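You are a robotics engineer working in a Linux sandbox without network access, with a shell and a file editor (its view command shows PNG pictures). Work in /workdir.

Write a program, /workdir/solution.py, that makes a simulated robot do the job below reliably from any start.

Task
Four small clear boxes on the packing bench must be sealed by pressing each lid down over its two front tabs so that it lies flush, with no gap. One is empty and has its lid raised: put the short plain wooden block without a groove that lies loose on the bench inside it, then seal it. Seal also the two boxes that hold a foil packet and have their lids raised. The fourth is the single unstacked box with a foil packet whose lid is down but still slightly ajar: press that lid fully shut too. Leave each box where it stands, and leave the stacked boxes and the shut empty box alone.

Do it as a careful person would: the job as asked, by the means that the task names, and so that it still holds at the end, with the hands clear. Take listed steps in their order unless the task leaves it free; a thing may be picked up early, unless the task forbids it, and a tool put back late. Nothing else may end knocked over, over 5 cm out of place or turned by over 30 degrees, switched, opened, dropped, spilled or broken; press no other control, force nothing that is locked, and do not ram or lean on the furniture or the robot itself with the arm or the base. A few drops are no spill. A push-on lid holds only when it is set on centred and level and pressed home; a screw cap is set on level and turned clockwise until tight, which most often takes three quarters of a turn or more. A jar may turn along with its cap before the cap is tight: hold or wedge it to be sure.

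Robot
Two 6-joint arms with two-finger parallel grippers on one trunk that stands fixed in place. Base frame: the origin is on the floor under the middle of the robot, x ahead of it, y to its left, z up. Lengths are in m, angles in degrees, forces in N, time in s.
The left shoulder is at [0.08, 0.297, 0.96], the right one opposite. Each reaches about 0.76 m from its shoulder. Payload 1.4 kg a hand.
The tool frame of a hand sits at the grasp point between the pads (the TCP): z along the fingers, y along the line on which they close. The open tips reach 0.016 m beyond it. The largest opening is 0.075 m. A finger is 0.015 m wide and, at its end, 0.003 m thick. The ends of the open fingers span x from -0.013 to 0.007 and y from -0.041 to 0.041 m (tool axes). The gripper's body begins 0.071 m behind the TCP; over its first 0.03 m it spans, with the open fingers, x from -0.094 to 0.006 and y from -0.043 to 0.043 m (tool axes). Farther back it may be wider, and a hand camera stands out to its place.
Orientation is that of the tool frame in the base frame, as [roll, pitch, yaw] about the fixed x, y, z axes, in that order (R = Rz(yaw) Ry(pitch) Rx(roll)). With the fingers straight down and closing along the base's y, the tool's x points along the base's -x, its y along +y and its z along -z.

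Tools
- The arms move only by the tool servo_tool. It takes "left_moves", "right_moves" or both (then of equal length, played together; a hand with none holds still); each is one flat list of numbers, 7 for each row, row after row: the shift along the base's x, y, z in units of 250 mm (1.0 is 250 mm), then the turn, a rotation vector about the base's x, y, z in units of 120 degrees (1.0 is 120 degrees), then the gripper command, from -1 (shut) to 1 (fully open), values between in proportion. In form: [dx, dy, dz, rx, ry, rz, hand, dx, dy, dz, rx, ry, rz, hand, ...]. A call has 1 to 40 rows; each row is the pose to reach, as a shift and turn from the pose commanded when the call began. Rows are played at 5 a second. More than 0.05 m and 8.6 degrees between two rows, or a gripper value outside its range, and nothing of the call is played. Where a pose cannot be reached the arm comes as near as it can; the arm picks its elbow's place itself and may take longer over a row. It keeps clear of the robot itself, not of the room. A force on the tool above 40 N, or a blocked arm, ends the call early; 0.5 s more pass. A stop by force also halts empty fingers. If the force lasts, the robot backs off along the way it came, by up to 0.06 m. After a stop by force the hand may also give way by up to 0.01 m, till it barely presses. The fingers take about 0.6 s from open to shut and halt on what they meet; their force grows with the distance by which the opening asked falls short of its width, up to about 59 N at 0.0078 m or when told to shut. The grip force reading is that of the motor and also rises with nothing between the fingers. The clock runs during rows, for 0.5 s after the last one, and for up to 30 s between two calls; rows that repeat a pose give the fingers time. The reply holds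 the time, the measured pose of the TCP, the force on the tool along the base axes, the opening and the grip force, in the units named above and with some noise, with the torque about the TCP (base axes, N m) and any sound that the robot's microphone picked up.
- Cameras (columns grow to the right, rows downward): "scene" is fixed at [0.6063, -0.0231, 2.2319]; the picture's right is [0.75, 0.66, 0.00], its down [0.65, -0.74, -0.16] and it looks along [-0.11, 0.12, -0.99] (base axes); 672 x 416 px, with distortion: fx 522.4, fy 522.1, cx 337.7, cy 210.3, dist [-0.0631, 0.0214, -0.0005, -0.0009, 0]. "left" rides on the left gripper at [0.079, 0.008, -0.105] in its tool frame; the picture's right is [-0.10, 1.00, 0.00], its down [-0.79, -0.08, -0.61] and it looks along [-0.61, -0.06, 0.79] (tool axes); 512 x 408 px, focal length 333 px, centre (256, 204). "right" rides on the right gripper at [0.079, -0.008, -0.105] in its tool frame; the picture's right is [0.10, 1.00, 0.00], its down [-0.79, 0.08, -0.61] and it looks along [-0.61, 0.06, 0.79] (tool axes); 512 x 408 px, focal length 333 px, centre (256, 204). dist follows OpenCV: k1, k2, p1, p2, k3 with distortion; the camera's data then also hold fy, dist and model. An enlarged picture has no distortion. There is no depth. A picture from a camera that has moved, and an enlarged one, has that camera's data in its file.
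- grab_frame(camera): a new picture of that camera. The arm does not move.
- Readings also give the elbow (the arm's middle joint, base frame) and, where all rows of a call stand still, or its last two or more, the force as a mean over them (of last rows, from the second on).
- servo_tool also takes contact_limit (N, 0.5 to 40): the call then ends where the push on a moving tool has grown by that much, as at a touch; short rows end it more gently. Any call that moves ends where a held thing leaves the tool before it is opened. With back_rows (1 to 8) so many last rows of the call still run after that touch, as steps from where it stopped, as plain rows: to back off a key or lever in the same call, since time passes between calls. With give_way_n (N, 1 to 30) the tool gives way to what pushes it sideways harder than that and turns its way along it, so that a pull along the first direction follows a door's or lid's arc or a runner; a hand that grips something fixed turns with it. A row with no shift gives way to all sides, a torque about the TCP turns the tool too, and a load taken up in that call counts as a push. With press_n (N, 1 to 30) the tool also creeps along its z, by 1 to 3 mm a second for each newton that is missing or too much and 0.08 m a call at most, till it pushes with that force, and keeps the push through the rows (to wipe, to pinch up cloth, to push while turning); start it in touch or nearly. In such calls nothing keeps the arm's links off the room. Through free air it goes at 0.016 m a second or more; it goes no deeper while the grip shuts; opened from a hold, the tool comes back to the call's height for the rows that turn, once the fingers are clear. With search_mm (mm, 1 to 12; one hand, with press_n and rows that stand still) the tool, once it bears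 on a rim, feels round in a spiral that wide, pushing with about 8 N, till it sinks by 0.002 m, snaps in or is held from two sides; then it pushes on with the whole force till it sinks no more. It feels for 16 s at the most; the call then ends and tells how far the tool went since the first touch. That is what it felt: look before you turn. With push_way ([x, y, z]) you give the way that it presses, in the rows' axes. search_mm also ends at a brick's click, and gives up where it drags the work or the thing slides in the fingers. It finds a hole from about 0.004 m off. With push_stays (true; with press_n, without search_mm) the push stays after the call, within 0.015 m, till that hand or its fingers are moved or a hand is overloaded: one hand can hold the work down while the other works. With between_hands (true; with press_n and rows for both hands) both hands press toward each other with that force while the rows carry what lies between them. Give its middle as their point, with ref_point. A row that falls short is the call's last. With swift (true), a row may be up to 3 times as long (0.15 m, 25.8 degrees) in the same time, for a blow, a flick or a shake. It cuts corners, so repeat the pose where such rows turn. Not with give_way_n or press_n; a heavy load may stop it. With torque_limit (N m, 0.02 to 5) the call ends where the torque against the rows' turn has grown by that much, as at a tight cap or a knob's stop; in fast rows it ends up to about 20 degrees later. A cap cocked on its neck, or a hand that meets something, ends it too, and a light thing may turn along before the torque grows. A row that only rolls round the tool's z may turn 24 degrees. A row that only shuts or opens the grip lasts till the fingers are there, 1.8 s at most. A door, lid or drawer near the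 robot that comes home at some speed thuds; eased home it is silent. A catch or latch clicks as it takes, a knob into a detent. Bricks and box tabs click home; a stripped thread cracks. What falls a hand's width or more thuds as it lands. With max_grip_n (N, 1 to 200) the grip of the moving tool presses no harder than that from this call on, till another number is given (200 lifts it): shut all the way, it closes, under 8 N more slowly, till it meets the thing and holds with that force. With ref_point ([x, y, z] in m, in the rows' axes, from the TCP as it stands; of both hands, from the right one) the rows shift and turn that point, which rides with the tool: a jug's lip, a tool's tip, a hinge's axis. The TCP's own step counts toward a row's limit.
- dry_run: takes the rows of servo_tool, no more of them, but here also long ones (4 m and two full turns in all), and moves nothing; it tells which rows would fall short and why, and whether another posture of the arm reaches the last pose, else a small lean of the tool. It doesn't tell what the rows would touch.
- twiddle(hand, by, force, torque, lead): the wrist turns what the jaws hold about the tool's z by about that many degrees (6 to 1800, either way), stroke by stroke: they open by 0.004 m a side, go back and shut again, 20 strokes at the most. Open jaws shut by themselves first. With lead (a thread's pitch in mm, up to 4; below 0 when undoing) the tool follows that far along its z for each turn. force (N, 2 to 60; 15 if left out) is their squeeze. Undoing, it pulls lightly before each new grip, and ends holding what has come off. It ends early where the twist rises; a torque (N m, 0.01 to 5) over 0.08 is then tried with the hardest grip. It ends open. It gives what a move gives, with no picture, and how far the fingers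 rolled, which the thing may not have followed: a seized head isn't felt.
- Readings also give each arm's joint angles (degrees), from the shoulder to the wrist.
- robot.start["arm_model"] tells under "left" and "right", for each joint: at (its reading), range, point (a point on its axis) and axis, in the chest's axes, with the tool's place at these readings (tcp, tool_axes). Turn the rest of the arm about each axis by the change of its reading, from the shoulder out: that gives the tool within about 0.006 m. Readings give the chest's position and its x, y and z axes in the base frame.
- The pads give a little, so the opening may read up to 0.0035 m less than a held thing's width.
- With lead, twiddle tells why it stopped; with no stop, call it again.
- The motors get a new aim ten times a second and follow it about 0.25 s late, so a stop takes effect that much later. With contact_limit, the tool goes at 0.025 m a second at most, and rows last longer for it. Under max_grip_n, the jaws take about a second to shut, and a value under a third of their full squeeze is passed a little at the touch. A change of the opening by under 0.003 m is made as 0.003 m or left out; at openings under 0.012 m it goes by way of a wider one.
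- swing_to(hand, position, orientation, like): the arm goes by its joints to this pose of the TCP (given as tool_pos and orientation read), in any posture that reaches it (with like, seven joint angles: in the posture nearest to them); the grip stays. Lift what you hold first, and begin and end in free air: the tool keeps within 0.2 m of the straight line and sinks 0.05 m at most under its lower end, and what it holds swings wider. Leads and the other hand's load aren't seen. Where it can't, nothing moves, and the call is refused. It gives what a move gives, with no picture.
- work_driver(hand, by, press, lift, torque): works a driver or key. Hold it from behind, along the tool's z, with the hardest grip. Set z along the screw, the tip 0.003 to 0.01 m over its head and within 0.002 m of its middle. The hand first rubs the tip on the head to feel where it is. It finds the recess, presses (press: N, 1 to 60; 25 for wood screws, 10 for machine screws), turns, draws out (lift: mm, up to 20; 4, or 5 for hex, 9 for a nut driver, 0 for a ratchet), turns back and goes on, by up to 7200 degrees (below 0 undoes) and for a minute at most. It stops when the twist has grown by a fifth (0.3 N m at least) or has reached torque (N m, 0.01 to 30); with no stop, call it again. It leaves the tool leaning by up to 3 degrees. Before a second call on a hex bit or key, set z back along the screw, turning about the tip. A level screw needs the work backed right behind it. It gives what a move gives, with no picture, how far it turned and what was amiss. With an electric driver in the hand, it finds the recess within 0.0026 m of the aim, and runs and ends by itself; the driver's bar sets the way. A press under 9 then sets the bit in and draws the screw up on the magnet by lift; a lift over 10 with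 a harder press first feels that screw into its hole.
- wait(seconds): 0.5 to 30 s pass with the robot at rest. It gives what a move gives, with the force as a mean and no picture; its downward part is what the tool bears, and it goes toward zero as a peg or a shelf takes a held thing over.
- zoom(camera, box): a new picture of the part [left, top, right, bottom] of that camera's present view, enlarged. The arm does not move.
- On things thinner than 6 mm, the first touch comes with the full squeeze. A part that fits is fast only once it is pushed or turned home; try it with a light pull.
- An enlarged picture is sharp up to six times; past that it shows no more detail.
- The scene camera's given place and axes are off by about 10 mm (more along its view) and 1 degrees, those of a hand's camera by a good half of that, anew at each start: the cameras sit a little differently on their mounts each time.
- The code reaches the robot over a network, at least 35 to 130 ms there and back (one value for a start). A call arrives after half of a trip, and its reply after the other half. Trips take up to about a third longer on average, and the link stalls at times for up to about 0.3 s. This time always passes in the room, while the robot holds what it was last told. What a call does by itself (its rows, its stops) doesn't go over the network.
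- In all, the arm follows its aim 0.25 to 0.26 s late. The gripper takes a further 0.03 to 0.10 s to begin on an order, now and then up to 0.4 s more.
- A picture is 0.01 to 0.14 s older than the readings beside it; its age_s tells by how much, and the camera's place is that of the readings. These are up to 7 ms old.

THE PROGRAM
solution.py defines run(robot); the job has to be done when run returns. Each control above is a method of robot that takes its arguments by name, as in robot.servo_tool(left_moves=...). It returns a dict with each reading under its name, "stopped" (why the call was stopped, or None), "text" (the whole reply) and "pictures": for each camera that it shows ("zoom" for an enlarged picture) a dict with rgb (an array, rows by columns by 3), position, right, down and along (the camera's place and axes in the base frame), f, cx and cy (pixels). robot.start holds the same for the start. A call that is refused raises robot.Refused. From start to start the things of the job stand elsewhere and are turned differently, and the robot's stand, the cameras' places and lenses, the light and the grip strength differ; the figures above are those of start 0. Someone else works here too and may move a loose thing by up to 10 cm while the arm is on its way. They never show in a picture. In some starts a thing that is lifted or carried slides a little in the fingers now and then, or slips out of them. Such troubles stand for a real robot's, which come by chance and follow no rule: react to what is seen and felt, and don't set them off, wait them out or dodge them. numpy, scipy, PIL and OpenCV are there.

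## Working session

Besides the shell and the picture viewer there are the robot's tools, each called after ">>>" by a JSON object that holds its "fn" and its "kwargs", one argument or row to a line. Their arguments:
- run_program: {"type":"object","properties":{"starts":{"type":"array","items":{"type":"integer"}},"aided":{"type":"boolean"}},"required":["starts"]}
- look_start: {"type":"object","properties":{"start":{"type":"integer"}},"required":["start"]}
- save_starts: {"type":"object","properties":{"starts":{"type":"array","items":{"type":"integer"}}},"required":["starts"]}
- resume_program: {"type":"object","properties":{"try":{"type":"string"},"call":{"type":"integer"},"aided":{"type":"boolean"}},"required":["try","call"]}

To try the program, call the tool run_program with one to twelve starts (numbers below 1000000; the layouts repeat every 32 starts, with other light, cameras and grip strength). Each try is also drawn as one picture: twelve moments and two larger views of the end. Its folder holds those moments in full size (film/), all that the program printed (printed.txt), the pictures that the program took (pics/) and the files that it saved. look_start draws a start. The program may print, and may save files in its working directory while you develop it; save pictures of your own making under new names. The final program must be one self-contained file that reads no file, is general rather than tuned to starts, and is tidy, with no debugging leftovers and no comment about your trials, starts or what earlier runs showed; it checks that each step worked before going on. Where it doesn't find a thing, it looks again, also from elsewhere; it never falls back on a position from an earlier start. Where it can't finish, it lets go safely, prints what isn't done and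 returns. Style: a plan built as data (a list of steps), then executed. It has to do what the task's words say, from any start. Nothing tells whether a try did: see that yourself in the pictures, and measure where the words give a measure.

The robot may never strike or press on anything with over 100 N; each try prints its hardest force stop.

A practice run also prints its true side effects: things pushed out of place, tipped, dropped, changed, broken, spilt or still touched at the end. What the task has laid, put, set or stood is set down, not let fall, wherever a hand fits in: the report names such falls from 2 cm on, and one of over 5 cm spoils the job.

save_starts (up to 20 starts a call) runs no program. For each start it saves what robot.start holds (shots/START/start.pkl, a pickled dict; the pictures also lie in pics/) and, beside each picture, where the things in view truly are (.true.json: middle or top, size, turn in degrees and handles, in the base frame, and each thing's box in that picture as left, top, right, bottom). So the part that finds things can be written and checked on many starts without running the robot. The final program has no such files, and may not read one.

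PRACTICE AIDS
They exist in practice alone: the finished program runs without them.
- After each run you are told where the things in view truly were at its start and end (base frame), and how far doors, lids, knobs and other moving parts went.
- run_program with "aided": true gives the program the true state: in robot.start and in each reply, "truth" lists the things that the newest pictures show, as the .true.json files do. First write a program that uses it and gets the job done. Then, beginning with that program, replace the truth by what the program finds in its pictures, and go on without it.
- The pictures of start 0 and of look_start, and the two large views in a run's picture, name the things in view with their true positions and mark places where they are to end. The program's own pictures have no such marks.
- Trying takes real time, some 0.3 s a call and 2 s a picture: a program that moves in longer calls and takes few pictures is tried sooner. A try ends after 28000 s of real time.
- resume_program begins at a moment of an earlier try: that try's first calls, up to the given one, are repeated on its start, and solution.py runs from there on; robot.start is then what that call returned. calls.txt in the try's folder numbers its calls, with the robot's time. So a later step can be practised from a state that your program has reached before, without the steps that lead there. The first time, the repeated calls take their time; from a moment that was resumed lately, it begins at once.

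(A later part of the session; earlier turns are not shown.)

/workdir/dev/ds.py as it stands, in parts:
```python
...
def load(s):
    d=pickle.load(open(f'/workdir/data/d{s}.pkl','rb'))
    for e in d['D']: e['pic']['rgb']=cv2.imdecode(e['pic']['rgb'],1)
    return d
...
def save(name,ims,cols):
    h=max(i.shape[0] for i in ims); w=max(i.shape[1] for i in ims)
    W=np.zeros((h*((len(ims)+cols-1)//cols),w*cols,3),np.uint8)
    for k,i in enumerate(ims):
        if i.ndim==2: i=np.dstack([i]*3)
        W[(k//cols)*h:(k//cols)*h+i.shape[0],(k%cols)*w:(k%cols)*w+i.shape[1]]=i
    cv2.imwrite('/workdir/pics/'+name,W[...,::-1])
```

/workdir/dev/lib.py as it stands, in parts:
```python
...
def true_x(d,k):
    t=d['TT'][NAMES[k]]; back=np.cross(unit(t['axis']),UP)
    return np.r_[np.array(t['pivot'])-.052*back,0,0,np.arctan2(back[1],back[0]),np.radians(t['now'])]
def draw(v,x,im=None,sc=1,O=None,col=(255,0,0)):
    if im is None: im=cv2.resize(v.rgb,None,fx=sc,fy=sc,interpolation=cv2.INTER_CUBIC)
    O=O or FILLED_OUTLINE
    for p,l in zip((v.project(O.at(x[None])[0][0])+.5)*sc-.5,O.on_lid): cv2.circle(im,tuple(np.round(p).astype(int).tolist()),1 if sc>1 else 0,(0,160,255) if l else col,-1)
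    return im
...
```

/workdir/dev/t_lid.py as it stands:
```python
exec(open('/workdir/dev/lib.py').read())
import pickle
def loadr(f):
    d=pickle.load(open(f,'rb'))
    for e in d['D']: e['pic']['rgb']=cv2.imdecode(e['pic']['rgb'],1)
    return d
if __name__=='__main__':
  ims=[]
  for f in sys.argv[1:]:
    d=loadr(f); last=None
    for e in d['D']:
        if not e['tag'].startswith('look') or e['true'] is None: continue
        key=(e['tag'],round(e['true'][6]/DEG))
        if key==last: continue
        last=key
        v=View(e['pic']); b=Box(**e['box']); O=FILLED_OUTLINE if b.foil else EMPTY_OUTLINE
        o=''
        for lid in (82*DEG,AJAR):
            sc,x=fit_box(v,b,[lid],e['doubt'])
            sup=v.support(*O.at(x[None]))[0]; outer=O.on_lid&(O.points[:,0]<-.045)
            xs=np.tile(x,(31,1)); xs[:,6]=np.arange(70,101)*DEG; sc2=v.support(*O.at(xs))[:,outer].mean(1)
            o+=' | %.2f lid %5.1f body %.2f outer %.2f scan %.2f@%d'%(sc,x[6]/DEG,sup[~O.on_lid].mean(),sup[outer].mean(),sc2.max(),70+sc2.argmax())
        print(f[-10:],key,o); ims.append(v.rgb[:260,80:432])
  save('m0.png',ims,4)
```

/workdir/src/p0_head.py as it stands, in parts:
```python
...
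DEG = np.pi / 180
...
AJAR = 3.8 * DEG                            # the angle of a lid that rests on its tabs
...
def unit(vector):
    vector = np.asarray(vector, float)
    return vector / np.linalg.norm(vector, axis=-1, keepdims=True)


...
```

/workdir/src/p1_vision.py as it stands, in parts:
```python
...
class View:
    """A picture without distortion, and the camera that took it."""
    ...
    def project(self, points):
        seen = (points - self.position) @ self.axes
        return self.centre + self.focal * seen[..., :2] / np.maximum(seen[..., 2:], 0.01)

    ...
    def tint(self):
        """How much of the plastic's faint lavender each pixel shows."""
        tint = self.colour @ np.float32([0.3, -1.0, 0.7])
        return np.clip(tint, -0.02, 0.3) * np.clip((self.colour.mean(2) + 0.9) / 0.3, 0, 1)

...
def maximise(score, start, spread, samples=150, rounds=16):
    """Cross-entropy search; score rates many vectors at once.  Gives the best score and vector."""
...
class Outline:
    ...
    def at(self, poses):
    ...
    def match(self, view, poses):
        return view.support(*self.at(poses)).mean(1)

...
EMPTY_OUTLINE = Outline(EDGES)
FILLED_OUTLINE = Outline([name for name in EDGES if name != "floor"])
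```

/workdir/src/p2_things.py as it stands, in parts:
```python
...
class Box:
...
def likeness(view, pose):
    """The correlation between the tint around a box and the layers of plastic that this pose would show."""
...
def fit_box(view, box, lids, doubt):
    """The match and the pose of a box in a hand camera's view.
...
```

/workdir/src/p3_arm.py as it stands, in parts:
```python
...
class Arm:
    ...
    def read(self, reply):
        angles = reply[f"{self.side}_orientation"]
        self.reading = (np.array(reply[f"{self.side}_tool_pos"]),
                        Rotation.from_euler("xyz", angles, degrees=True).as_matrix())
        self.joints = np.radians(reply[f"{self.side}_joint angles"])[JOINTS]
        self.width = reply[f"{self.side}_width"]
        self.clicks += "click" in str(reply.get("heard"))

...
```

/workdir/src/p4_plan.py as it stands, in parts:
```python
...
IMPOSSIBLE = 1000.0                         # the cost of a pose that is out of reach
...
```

```bash
cd /workdir; grep -h "RES\|HEARD\|TEXT" runs/015_start9/log.txt | sed 's/  */ /g' | cut -c1-330; echo; sed -n '/fit C/,$p' runs/015_start3/log.txt | sed 's/  */ /g'| cut -c1-260; sed -n '/fit C/,$p' runs/014_start3/log.txt | sed 's/  */ /g'| cut -c1-200
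```

```text
 32.6 HEARD click STOP None
 35.0 RES 0 [12, 16] cmd [ 0. 8.2 5.2 18.9 2.1 -3.1] lag [ 0.2 7.7 5.1 19.2 1. -2.7] F [5.4, -1.6, 13.3] dt 2.5 None touch [1 0 0] push [ 2 -11 0] off [ 2 -3 -1] -0.0
 43.5 RES 0.05 [16] cmd [-0. 8.2 5.2 18.6 2.9 -3.3] lag [ 0.1 8.3 4.4 19.9 1.4 -3.1] F [2.6, -0.6, 14.6] dt 1.8 None touch [ 0 -1 0] push [ 3 -9 0] off [ 1 -5 -2] -0.0
 48.8 TEXT the right forearm leant on something, up to 8 N
 50.6 TEXT the right forearm leant on something, up to 8 N
 51.5 RES 0 [16] cmd [ 0. 8.3 5.3 19.8 2.6 -3.5] lag [-0.1 8.8 5. 18.5 0.6 -3.1] F [2.5, -0.3, 15.5] dt 1.5 None touch [1 0 0] push [ 1 -5 1] off [-1 -1 -1] -0.0
 55.3 TEXT the right forearm leant on something, up to 4 N
 56.9 TEXT the right forearm leant on something, up to 14 N
 58.8 TEXT the right forearm leant on something, up to 10 N
 59.8 RES -0.08 [16] cmd [ 0. 8.5 5.5 20.8 2.3 -3.6] lag [-0.2 8.8 5.2 18.6 1.7 -3.2] F [6.2, -1.5, 14.1] dt 1.6 None touch [0 0 0] push [-1 0 0] off [0 0 0] -0.0
 65.2 TEXT the right forearm leant on something, up to 10 N
 67.0 TEXT the right forearm leant on something, up to 7 N
 68.0 RES -0.16 [16] cmd [ 0. 8.6 5.6 21.7 2.1 -3.8] lag [-0.1 9.6 3.7 21.1 0.7 -3.5] F [-2.3, 0.4, 16.8] dt 1.8 None touch [1 0 0] push [-1 -5 0] off [ 0 -1 0] -0.0
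 71.5 TEXT the right forearm leant on something, up to 5 N
 74.2 HEARD None STOP stopped in row 7 (right hand): the arm was blocked (forearm on something outside); the commanded pose is now the measured one
 74.2 TEXT the right forearm leant on something, up to 14 N | stops so far: 1 | stopped in row 7 (right hand): the arm was blocked (forearm on something outside); the commanded pose is now the measured one
 74.9 TEXT stops so far: 1
 75.9 TEXT stops so far: 1
 75.9 RES 0 [20] cmd [ 0. 10.4 6.7 24.9 3.2 -4.3] lag [0. 0. 0. 0. 0. 0.] F [-7.3, 2.1, 5.4] dt 2.7 stopped in row 7 (right hand): the arm was blocked (forearm on something outside); the commanded pose is now the measured one touch [0 0 0] push [-11 3 0] off [-1 0 0] -0.0
 77.1 TEXT stops so far: 1
 78.1 TEXT stops so far: 1
 79.2 TEXT stops so far: 1
 82.1 HEARD None STOP stopped in row 8 (right hand): the arm was blocked; the commanded pose is now the measured one
 82.1 TEXT stops so far: 2 | stopped in row 8 (right hand): the arm was blocked; the commanded pose is now the measured one
 82.8 TEXT stops so far: 2
 83.9 TEXT stops so far: 2
 83.9 RES 0 [24] cmd [ 0. 12.3 7.8 27.9 4.4 -4.9] lag [0. 0. 0. 0. 0. 0.] F [-0.8, -1.3, 3.2] dt 2.9 stopped in row 8 (right hand): the arm was blocked; the commanded pose is now the measured one touch [0 0 0] push [-3 0 0] off [-18 -1 0] -0.0
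 85.3 TEXT stops so far: 2
 86.5 TEXT stops so far: 2
 87.6 TEXT stops so far: 2
 90.3 HEARD None STOP stopped in row 8 (right hand): the arm was blocked; the commanded pose is now the measured one
 90.3 TEXT stops so far: 3 | stopped in row 8 (right hand): the arm was blocked; the commanded pose is now the measured one
 91.1 TEXT stops so far: 3
 92.3 TEXT stops so far: 3
 92.3 RES 0 [28] cmd [ 0. 13.8 8.6 28.5 6.1 -5. ] lag [0. 0. 0. 0. 0. 0.] F [4.4, -1.2, 1.8] dt 2.7 stopped in row 8 (right hand): the arm was blocked; the commanded pose is now the measured one touch [ 8 -2 3] push [ -2 -12 -3] off [-26 10 2] -0.0
 93.8 TEXT stops so far: 3
 94.7 TEXT stops so far: 3
 96.3 TEXT stops so far: 3
 98.5 HEARD None STOP stopped in row 7 (right hand): the arm was blocked; the commanded pose is now the measured one
 98.5 TEXT right hand out of reach, approached as far as the arm can: row 6 (row 6: the arm can't take that pose from this posture; short by 0.008 m and 2.0 degrees) | stops so far: 4 | stopped in row 7 (right hand): the arm was blocked; the commanded pose is now the measured one
 99.8 HEARD None STOP stopped in row 1 (right hand): the arm was blocked (upper arm on something outside); the commanded pose is now the measured one
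 99.8 TEXT the right upper arm leant on something, up to 20 N | stops so far: 5 | stopped in row 1 (right hand): the arm was blocked (upper arm on something outside); the commanded pose is now the measured one
101.2 HEARD None STOP stopped in row 4 (right hand): the force on the tool passed its limit at 40 N (the readings are from after the stop); the commanded pose is now the measured one
101.2 TEXT the right upper arm leant on something, up to 30 N | stops so far: 6, the hardest at 40 N | stopped in row 4 (right hand): the force on the tool passed its limit at 40 N (the readings are from after the stop); the commanded pose is now the measured one

 21.6 fit C tint 0.047 0.26 d [ 21 -14 -33] [-2.5 0.9 -1.4] lid -1.1 dist 0.35 dep 54
 21.6 insp left err (array([ 6, 13, -11]), 0.2, 3.8) dq [-0.1 -0.8 -0.7 -0.7 2. -0.1] [-29 -3 8] mount [-6 -2 5]
 33.6 edge left [0.815 0.171 0.822] off [-275 28 -22] [-0.7 2.8 -0.1] tilt 0 lag [ 0.4 5.3 4.2 -0.7 2.1 -0.3] F [-2.3, 1.6, 16.0]
 34.8 edge left [0.815 0.171 0.813] off [-275 28 -14] [-0.7 2.8 0. ] tilt 0 lag [ 0.6 4.8 6.4 -4.2 3.1 -0.1] F [-1.0, 2.3, 17.7]
 36.0 edge left [0.815 0.171 0.803] off [-274 28 -5] [-0.7 2.6 -0.2] tilt 0 lag [ 0.8 6.5 4.2 -5.4 3.5 0.3] F [-1.4, 2.2, 20.8]
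 45.3 MOVED C [-158 24 0] z 0.79
 45.3 RES 0 [12, 16] cmd [ 0. 5.7 2.7 -1.3 4.3 0.2] lag [ 0. 5.3 6.7 -3. 4.2 0.1] F [-0.5, 1.1, 19.2] dt 1.7 None touch [0 0 0] push [0 0 0] off [-160 -4 0] 3.8
 48.8 MOVED C [44 5 0] z 0.79
 48.8 edge left [0.651 0.193 0.821] off [-24 2 -22] [ 1.7 5.6 -1.4] tilt 22 lag [ 0.1 3. -2.3 0.1 1.7 0.4] F [-12.1, 1.4, 3.5]
 50.4 MOVED C [12 -1 0] z 0.79
 50.4 edge left [0.651 0.193 0.812] off [ 1 1 -9] [1.1 0.4 0.3] tilt 22 lag [-0.1 0.3 0.5 -1. 0.5 0.3] F [-4.8, 0.2, 1.8]
 51.4 edge left [0.651 0.193 0.802] off [ 3 0 -2] [ 0.5 -0.7 0.3] tilt 22 lag [-0.2 -0.2 0.8 -0.2 -0.1 0.2] F [7.4, -1.3, 0.9]
 55.2 RES 0.05 [16] cmd [ 0. 7. 4. 8.9 2.7 -1.4] lag [ 0.1 8.5 1.1 10.8 2.2 -1. ] F [3.7, -0.3, 16.2] dt 1.4 None touch [57 11 0] push [0 0 0] off [0 0 0] 3.8
 57.5 MOVED C [57 -5 -3] z 0.787
 57.5 edge left [0.706 0.194 0.819] off [ 2 -3 19] [-0.1 -1.2 -0.5] tilt 36 lag [-0.2 1.6 -1.8 0.2 -0.2 0.1] F [1.6, -0.3, 1.3]
 58.9 MOVED C [ 8 -1 0] z 0.787
 58.9 edge left [0.706 0.194 0.81 ] off [ 8 -3 17] [-0.5 -2.6 -0.5] tilt 36 lag [-0.4 1.9 -0.1 0.9 0.2 0.2] F [-5.1, -0.4, 3.0]
 60.3 MOVED C [ 5 -1 0] z 0.787
 60.3 edge left [0.706 0.194 0.8 ] off [ 4 -1 1] [-0.4 -0.9 0.1] tilt 36 lag [-0.4 0.7 1.9 1. 0.4 -0. ] F [4.4, -0.9, 2.3]
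 64.3 RES 0 [16] cmd [ 0. 7.7 4.7 14.9 2.7 -2.4] lag [-0.2 7.6 6. 13.3 2.4 -2. ] F [1.9, 0.7, 16.4] dt 1.4 None touch [68 6 -3] push [0 0 0] off [0 0 0] 3.8
 67.2 MOVED C [42 -4 0] z 0.787
 67.2 edge left [0.769 0.192 0.809] off [ 3 0 20] [ 0.4 -1.1 0.4] tilt 68 lag [-0.2 0.9 -0.1 -0.5 -0.6 -0.3] F [-0.5, -0.2, 2.1]
 68.6 MOVED C [ 3 -1 0] z 0.787
 68.6 edge left [0.769 0.192 0.8 ] off [ 5 -1 16] [-0.2 -2.4 -0.2] tilt 68 lag [-0.3 1.4 0.4 1. -0.4 -0.3] F [-8.0, 0.1, 5.3]
 70.0 MOVED C [ 3 -1 0] z 0.787
 70.0 edge left [0.769 0.192 0.79 ] off [ 7 -1 25] [-0.7 -3.8 -0.3] tilt 68 lag [-0.2 2.6 0.3 3.8 0.1 -0.6] F [-7.9, -0.5, 6.7]
 71.6 MOVED C [-2 0 5] z 0.792
 73.3 MOVED C [ 2 0 -5] z 0.787
 74.3 MOVED C [-7 1 0] z 0.787
 74.3 RES -0.08 [16] cmd [-0. 8.7 5.6 22.5 1.4 -3.9] lag [-0.2 9.2 4.3 22.4 1.2 -3.8] F [5.8, 0.2, 14.2] dt 1.6 None touch [48 1 0] push [-2 0 5] off [-5 0 -5] 5.7
 80.9 MOVED C [-97 4 0] z 0.787
 80.9 HEARD None STOP stopped in row 29 (left hand): the force on the tool passed its limit at 67 N (the readings are from after the stop); the commanded pose is now the measured one
 80.9 TEXT stops so far: 1, the hardest at 67 N | stopped in row 29 (left hand): the force on the tool passed its limit at 67 N (the readings are from after the stop); the commanded pose is now the measured one
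473.0 fit C tint 0.053 0.28 d [ 7 -2 12] [0.3 0.1 0.1] lid 3.8 dist 0.37 dep 50
473.0 insp left err (array([ 5, 12, 5]), 0.5, 3.8) dq [ 0.1 0.2 -1.6 -1.6 2.5 -0. ] [-12 5 -7] mount [-5 -1 5]
480.5 edge left [0.802 0.183 0.832] off [-1 1 -2] [-0.2 0.1 0.2] tilt 76 lag [ 0.2 1.3 -1.3 -0.3 0.3 -0.5] F [-0.9, 1.6, 1.2]
481.8 edge left [0.802 0.183 0.819] off [1 1 4] [ 0.1 -0.5 0.1] tilt 76 lag [ 0.3 1.6 -1.5 0. 0.2 -0.3] F [-8.5, 2.2, 3.0]
482.9 MOVED C [3 0 0] z 0.79
482.9 edge left [0.802 0.183 0.806] off [ 3 0 16] [-0.1 -2.3 0.1] tilt 76 lag [ 0.3 2.3 -1.4 1.5 -0.1 -0.2] F [-4.1, 1.6, 3.1]
484.1 push tip [820 185 814] q [ 8.1 93.4 28.1 -17.2 98.3 89.6] lag [ 0.1 1.8 1.1 5.6 0.1 -0.8] F [5.8, -1.1, 0.5] [-0.0, -0.0, -0.0, 2.6]
485.3 MOVED C [1 0 4] z 0.794
485.3 push tip [819 186 810] q [ 8.1 93.6 28. -16.6 98.4 89.7] lag [ 0.1 2.7 1.9 7.9 0. -1.4] F [-4.4, 0.2, 6.3] [-0.0, -0.0, -0.0, 2.3]
486.5 push tip [819 186 809] q [ 8.1 93.6 28.1 -16.5 98.4 89.8] lag [ 0.1 3.8 2.5 10.6 0. -2. ] F [5.2, 0.4, 5.4] [-0.0, -0.0, -0.0, 2.0]
487.7 push tip [818 186 805] q [ 8.1 93.4 28.7 -16.3 98.4 89.8] lag [ 0.1 5. 2.6 13.3 0.1 -2.5] F [6.6, -1.0, 7.9] [-0.0, -0.0, -0.0, 1.8]
489.1 MOVED C [ 0 0 -4] z 0.79
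489.1 HEARD click STOP None
489.1 push tip [818 186 801] q [ 8.1 94.1 27.5 -15. 98.3 89.7] lag [ 0.1 5.4 4.5 14.8 0.2 -2.9] F [4.0, -0.6, 10.0] [-0.0, -0.0, -0.0, 0.2]
492.3 >> done: press the lid of the ajar box
```

```bash
cd /workdir && cp runs/015_start3/data.pkl data/r015_3.pkl; cp runs/015_start9/data.pkl data/r015_9.pkl; grep -l leant runs/014*/log.txt
cat > dev/t_down.py <<'E'
exec(open('/workdir/dev/t_lid.py').read().split("if __name__")[0])
def cases():
    for f in sorted(glob.glob('data/r*.pkl')):
        d=loadr(f); last=None
        for e in d['D']:
            if e['tag'].startswith('look') and e['true'] is not None and e['true'][6]<.2 and (e['tag']!=last or last=='lookC'):
                last=e['tag']; yield f[5:-4]+last[-1],View(e['pic']),Box(**{k:v for k,v in e['box'].items() if k in('middle','yaw','lid','foil')}),e['true']
    for s in (0,3,9,15,21,22,35,46,54):
        d=load(s)
        for e in get(d,'lookC'):
            x=true_x(d,'C'); yield 'd%dC'%s,View(e['pic']),Box(x[:3].copy(),x[5],x[6]),x
if __name__=='__main__':
  for name,v,b,x0 in cases():
    O=FILLED_OUTLINE if b.foil else EMPTY_OUTLINE; rng=np.random.default_rng(1); doubt=np.r_[.012,.012,.018,2*DEG,2*DEG,2.5*DEG]
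    sc,x=fit_box(v,b,[AJAR],doubt); R=[]; ray=unit(x[:3]-v.position)
    for dep in np.arange(-.04,.041,.01):
        s0=x.copy(); s0[:3]+=dep*ray; s0[6]=AJAR
        m,y=maximise(lambda P:O.match(v,P)-.002*np.square(P[:,3:5]/doubt[3:5]).sum(1),s0,[.003,.003,.004,1.4*DEG,1.4*DEG,1.2*DEG,0],150,20); R.append((round(m,3),int(1000*(y[2]-.787))))
    R.sort(reverse=True); K=[]
    for m,z in R:
        if all(abs(z-k[1])>7 for k in K): K.append((float(m),z))
    print(name,'free %.2f z%d lid %.1f'%(sc,1000*(x[2]-.787),x[6]/DEG),' '.join('%.3f@%d'%k for k in K[:3]))
E
python3 dev/t_down.py | paste - - | column -t -s$'\t'
```

```text
bash: column: command not found
```

```bash
cd /workdir && python3 dev/t_down.py | grep -v "^r.*[ABE] "
```

```text
r012_22C free 0.28 z11 lid 3.8 0.278@11 0.219@19 0.216@-8
r012_4C free 0.32 z11 lid -1.5 0.305@8 0.231@-21 0.175@35
r014_22C free 0.27 z9 lid 3.8 0.268@9 0.205@-10 0.195@29
r014_25C free 0.25 z-14 lid -1.6 0.223@14 0.193@-20 0.177@2
r014_25C free 0.25 z-10 lid -1.4 0.228@12 0.200@-13 0.167@-33
r014_3C free 0.29 z12 lid 3.7 0.293@12 0.231@-8 0.228@38
r014_9C free 0.24 z9 lid 3.9 0.244@9 0.223@-8 0.177@24
r014_9C free 0.26 z6 lid 5.1 0.253@-2 0.252@7 0.244@-22
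r014_9C free 0.23 z1 lid 4.5 0.221@2 0.217@-18 0.191@27
r015_3C free 0.26 z-17 lid -1.6 0.257@-1 0.222@-19 0.219@-35
r015_9C free 0.26 z-2 lid -1.7 0.236@-4 0.199@-25 0.178@8
d0C free 0.31 z18 lid 4.4 0.301@19 0.214@9 0.205@-4
d3C free 0.30 z-10 lid 4.8 0.282@-9 0.219@-21 0.217@6
d9C free 0.22 z-4 lid 4.6 0.215@-3 0.179@-26 0.131@11
d15C free 0.34 z-3 lid 4.4 0.334@-2 0.273@-10 0.206@10
d21C free 0.28 z12 lid 4.8 0.259@15 0.231@25 0.211@4
d22C free 0.38 z5 lid 4.4 0.365@6 0.315@-14 0.224@19
d35C free 0.30 z-7 lid 4.7 0.282@-7 0.249@-27 0.202@10
d35C free 0.23 z-2 lid 4.3 0.230@-1 0.205@9 0.186@-20
d35C free 0.23 z-3 lid 4.7 0.226@-2 0.200@-27 0.187@-17
d46C free 0.26 z38 lid -1.4 0.226@35 0.205@19 0.188@46
d46C free 0.20 z24 lid 3.9 0.200@28 0.193@17 0.168@4
d46C free 0.17 z26 lid -2.1 0.157@21 0.147@34 0.136@42
d54C free 0.37 z0 lid 4.5 0.360@1 0.314@-19 0.230@13
d54C free 0.29 z7 lid 4.3 0.285@8 0.253@-19 0.251@19
d54C free 0.26 z0 lid 4.4 0.261@0 0.216@-19 0.188@18
```

```bash
cd /workdir && cat > dev/t_down2.py <<'E'
exec(open('/workdir/dev/t_down.py').read().split("\nif __name__")[0])
def shrink(p,f):
    k=f/p['f']; return dict(p,rgb=cv2.resize(p['rgb'],None,fx=k,fy=k,interpolation=cv2.INTER_AREA),f=f,cx=p['cx']*k,cy=p['cy']*k)
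def zc():
    for s in (35,46,54):
        d=load(s)
        for e in get(d,'zlookC'):
            x=true_x(d,'C')
            for f in (333,480): yield 'z%d f%d/%d'%(s,f,e['pic']['f']),View(shrink(e['pic'],f)),Box(x[:3].copy(),x[5],x[6]),x
def band(v,x):
    px=v.project(FILLED_OUTLINE.at(x[None])[0][0]); m=np.zeros(v.tint.shape,np.uint8); cv2.fillConvexPoly(m,cv2.convexHull(np.int32(np.round(px))),1)
    d=cv2.distanceTransform(1-m,cv2.DIST_L2,3)-cv2.distanceTransform(m,cv2.DIST_L2,3); t=np.clip(v.tint/.04,0,1)
    return t[(d<-1)&(d>-6)].mean()-t[(d>2)&(d<7)].mean()
import itertools
ims=[]
for name,v,b,x0 in itertools.chain(zc(),cases()):
    if name[-1] in 'ABE': continue
    O=FILLED_OUTLINE; doubt=np.r_[.012,.012,.018,2*DEG,2*DEG,2.5*DEG]
    sc,x=fit_box(v,b,[AJAR],doubt); R=[]; ray=unit(x[:3]-v.position)
    for dep in np.arange(-.04,.041,.01):
        s0=x.copy(); s0[:3]+=dep*ray; s0[6]=4.2*DEG
        m,y=maximise(lambda P:O.match(v,P)-.002*np.square(P[:,3:5]/doubt[3:5]).sum(1),s0,[.003,.003,.004,1.4*DEG,1.4*DEG,1.2*DEG,0],150,20); R.append((m,int(1000*(y[2]-.787)),likeness(v,y),band(v,y),y))
    R.sort(key=lambda r:-r[0]); K=[]
    for r in R:
        if all(abs(r[1]-k[1])>7 for k in K): K.append(r)
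    print(name,' '.join('%.3f@%d(L%.2f B%.2f)'%k[:4] for k in K[:3]))
    if name[:3] in('z46','d46') and '333' not in name or name=='r014_9C':
        im=draw(v,K[0][4],sc=2); c=(v.project(K[0][4][:3])*2).astype(int); ims.append(cv2.getRectSubPix(im,(440,400),(float(c[0]),float(c[1]))))
save('m0.png',ims,3)
E
python3 dev/t_down2.py
```

```text
z35 f333/565 0.350@-7(L0.43 B0.46) 0.285@-15(L0.41 B0.33) 0.271@-28(L0.38 B0.19)
z35 f480/565 0.359@-6(L0.43 B0.34) 0.253@-19(L0.40 B0.10) 0.201@11(L0.36 B0.30)
z35 f333/565 0.372@-3(L0.32 B0.39) 0.265@-23(L0.34 B0.38) 0.213@11(L0.25 B0.30)
z35 f480/565 0.395@-2(L0.33 B0.33) 0.287@-12(L0.33 B0.28) 0.233@-26(L0.32 B0.32)
z35 f333/565 0.314@-2(L0.46 B0.53) 0.232@11(L0.39 B0.34) 0.231@-28(L0.43 B0.47)
z35 f480/565 0.329@-2(L0.45 B0.49) 0.208@13(L0.41 B0.35) 0.203@-25(L0.39 B0.47)
z46 f333/565 0.318@35(L0.31 B0.35) 0.257@24(L0.26 B0.16) 0.223@48(L0.25 B0.29)
z46 f480/565 0.284@35(L0.30 B0.27) 0.205@44(L0.26 B0.22) 0.203@18(L0.24 B0.10)
z46 f333/565 0.247@29(L0.26 B0.15) 0.215@0(L0.15 B0.21) 0.213@9(L0.16 B0.18)
z46 f480/565 0.217@25(L0.23 B0.02) 0.210@13(L0.21 B0.02) 0.179@3(L0.08 B0.30)
z46 f333/565 0.249@35(L0.44 B0.46) 0.221@43(L0.42 B0.40) 0.162@19(L0.23 B0.24)
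z46 f480/565 0.198@43(L0.40 B0.27) 0.177@27(L0.27 B0.17) 0.164@11(L0.19 B0.27)
z54 f333/565 0.426@1(L0.43 B0.42) 0.328@-20(L0.39 B0.22) 0.303@12(L0.38 B0.30)
z54 f480/565 0.424@2(L0.43 B0.36) 0.319@12(L0.38 B0.24) 0.300@-18(L0.38 B0.20)
z54 f333/565 0.396@7(L0.37 B0.35) 0.302@17(L0.33 B0.31) 0.261@-9(L0.29 B0.38)
z54 f480/565 0.422@8(L0.37 B0.35) 0.297@0(L0.32 B0.30) 0.293@20(L0.33 B0.29)
z54 f333/565 0.323@0(L0.50 B0.53) 0.254@-11(L0.46 B0.46) 0.247@8(L0.49 B0.44)
z54 f480/565 0.358@0(L0.48 B0.48) 0.224@-18(L0.42 B0.45) 0.219@15(L0.39 B0.19)
r012_22C 0.277@10(L0.40 B0.63) 0.220@-10(L0.32 B0.56) 0.182@30(L0.26 B0.29)
r012_4C 0.304@8(L0.49 B0.72) 0.227@-22(L0.31 B0.41) 0.176@35(L0.36 B0.43)
r014_22C 0.267@9(L0.41 B0.65) 0.210@-11(L0.31 B0.56) 0.190@29(L0.25 B0.30)
r014_25C 0.223@12(L0.34 B0.66) 0.184@-17(L0.22 B0.39) 0.180@1(L0.28 B0.60)
r014_25C 0.228@5(L0.27 B0.65) 0.200@-13(L0.22 B0.64) 0.170@-21(L0.12 B0.39)
r014_3C 0.291@11(L0.35 B0.61) 0.233@-11(L0.30 B0.57) 0.222@37(L0.25 B0.40)
r014_9C 0.243@9(L0.31 B0.68) 0.224@-8(L0.22 B0.55) 0.184@21(L0.23 B0.46)
r014_9C 0.259@6(L0.29 B0.55) 0.257@-2(L0.33 B0.56) 0.244@-23(L0.30 B0.54)
r014_9C 0.225@1(L0.27 B0.49) 0.219@-18(L0.24 B0.53) 0.190@27(L0.13 B0.11)
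r015_3C 0.256@-1(L0.24 B0.62) 0.227@-17(L0.21 B0.38) 0.223@-35(L0.17 B0.46)
r015_9C 0.234@-5(L0.33 B0.70) 0.200@-25(L0.18 B0.44) 0.175@10(L0.24 B0.46)
d0C 0.308@19(L0.49 B0.56) 0.198@-2(L0.46 B0.54) 0.167@41(L0.35 B0.36)
d3C 0.293@-9(L0.29 B0.39) 0.227@-30(L0.23 B0.17) 0.202@9(L0.23 B0.30)
d9C 0.221@-4(L0.20 B0.41) 0.188@-14(L0.17 B0.46) 0.180@-26(L0.20 B0.40)
d15C 0.340@-2(L0.37 B0.50) 0.284@-10(L0.35 B0.53) 0.238@-19(L0.31 B0.55)
d21C 0.272@13(L0.33 B0.37) 0.233@24(L0.32 B0.26) 0.211@4(L0.30 B0.25)
d22C 0.376@6(L0.37 B0.43) 0.314@-14(L0.35 B0.28) 0.297@15(L0.35 B0.33)
d35C 0.290@-7(L0.35 B0.46) 0.256@-28(L0.30 B0.22) 0.193@6(L0.25 B0.19)
d35C 0.235@-2(L0.20 B0.53) 0.200@9(L0.16 B0.44) 0.184@-20(L0.18 B0.51)
d35C 0.231@-2(L0.45 B0.67) 0.203@-27(L0.40 B0.56) 0.183@10(L0.37 B0.41)
d46C 0.234@34(L0.29 B0.32) 0.203@23(L0.24 B0.15) 0.185@45(L0.28 B0.18)
d46C 0.199@24(L0.20 B0.06) 0.194@14(L0.19 B0.02) 0.142@43(L0.19 B0.16)
d46C 0.149@33(L0.37 B0.49) 0.132@13(L0.28 B0.41) 0.129@44(L0.37 B0.51)
d54C 0.372@1(L0.36 B0.46) 0.314@-20(L0.33 B0.31) 0.301@-7(L0.34 B0.41)
d54C 0.289@7(L0.30 B0.56) 0.257@-20(L0.29 B0.54) 0.248@-12(L0.28 B0.58)
d54C 0.263@0(L0.47 B0.57) 0.218@-13(L0.43 B0.54)
```

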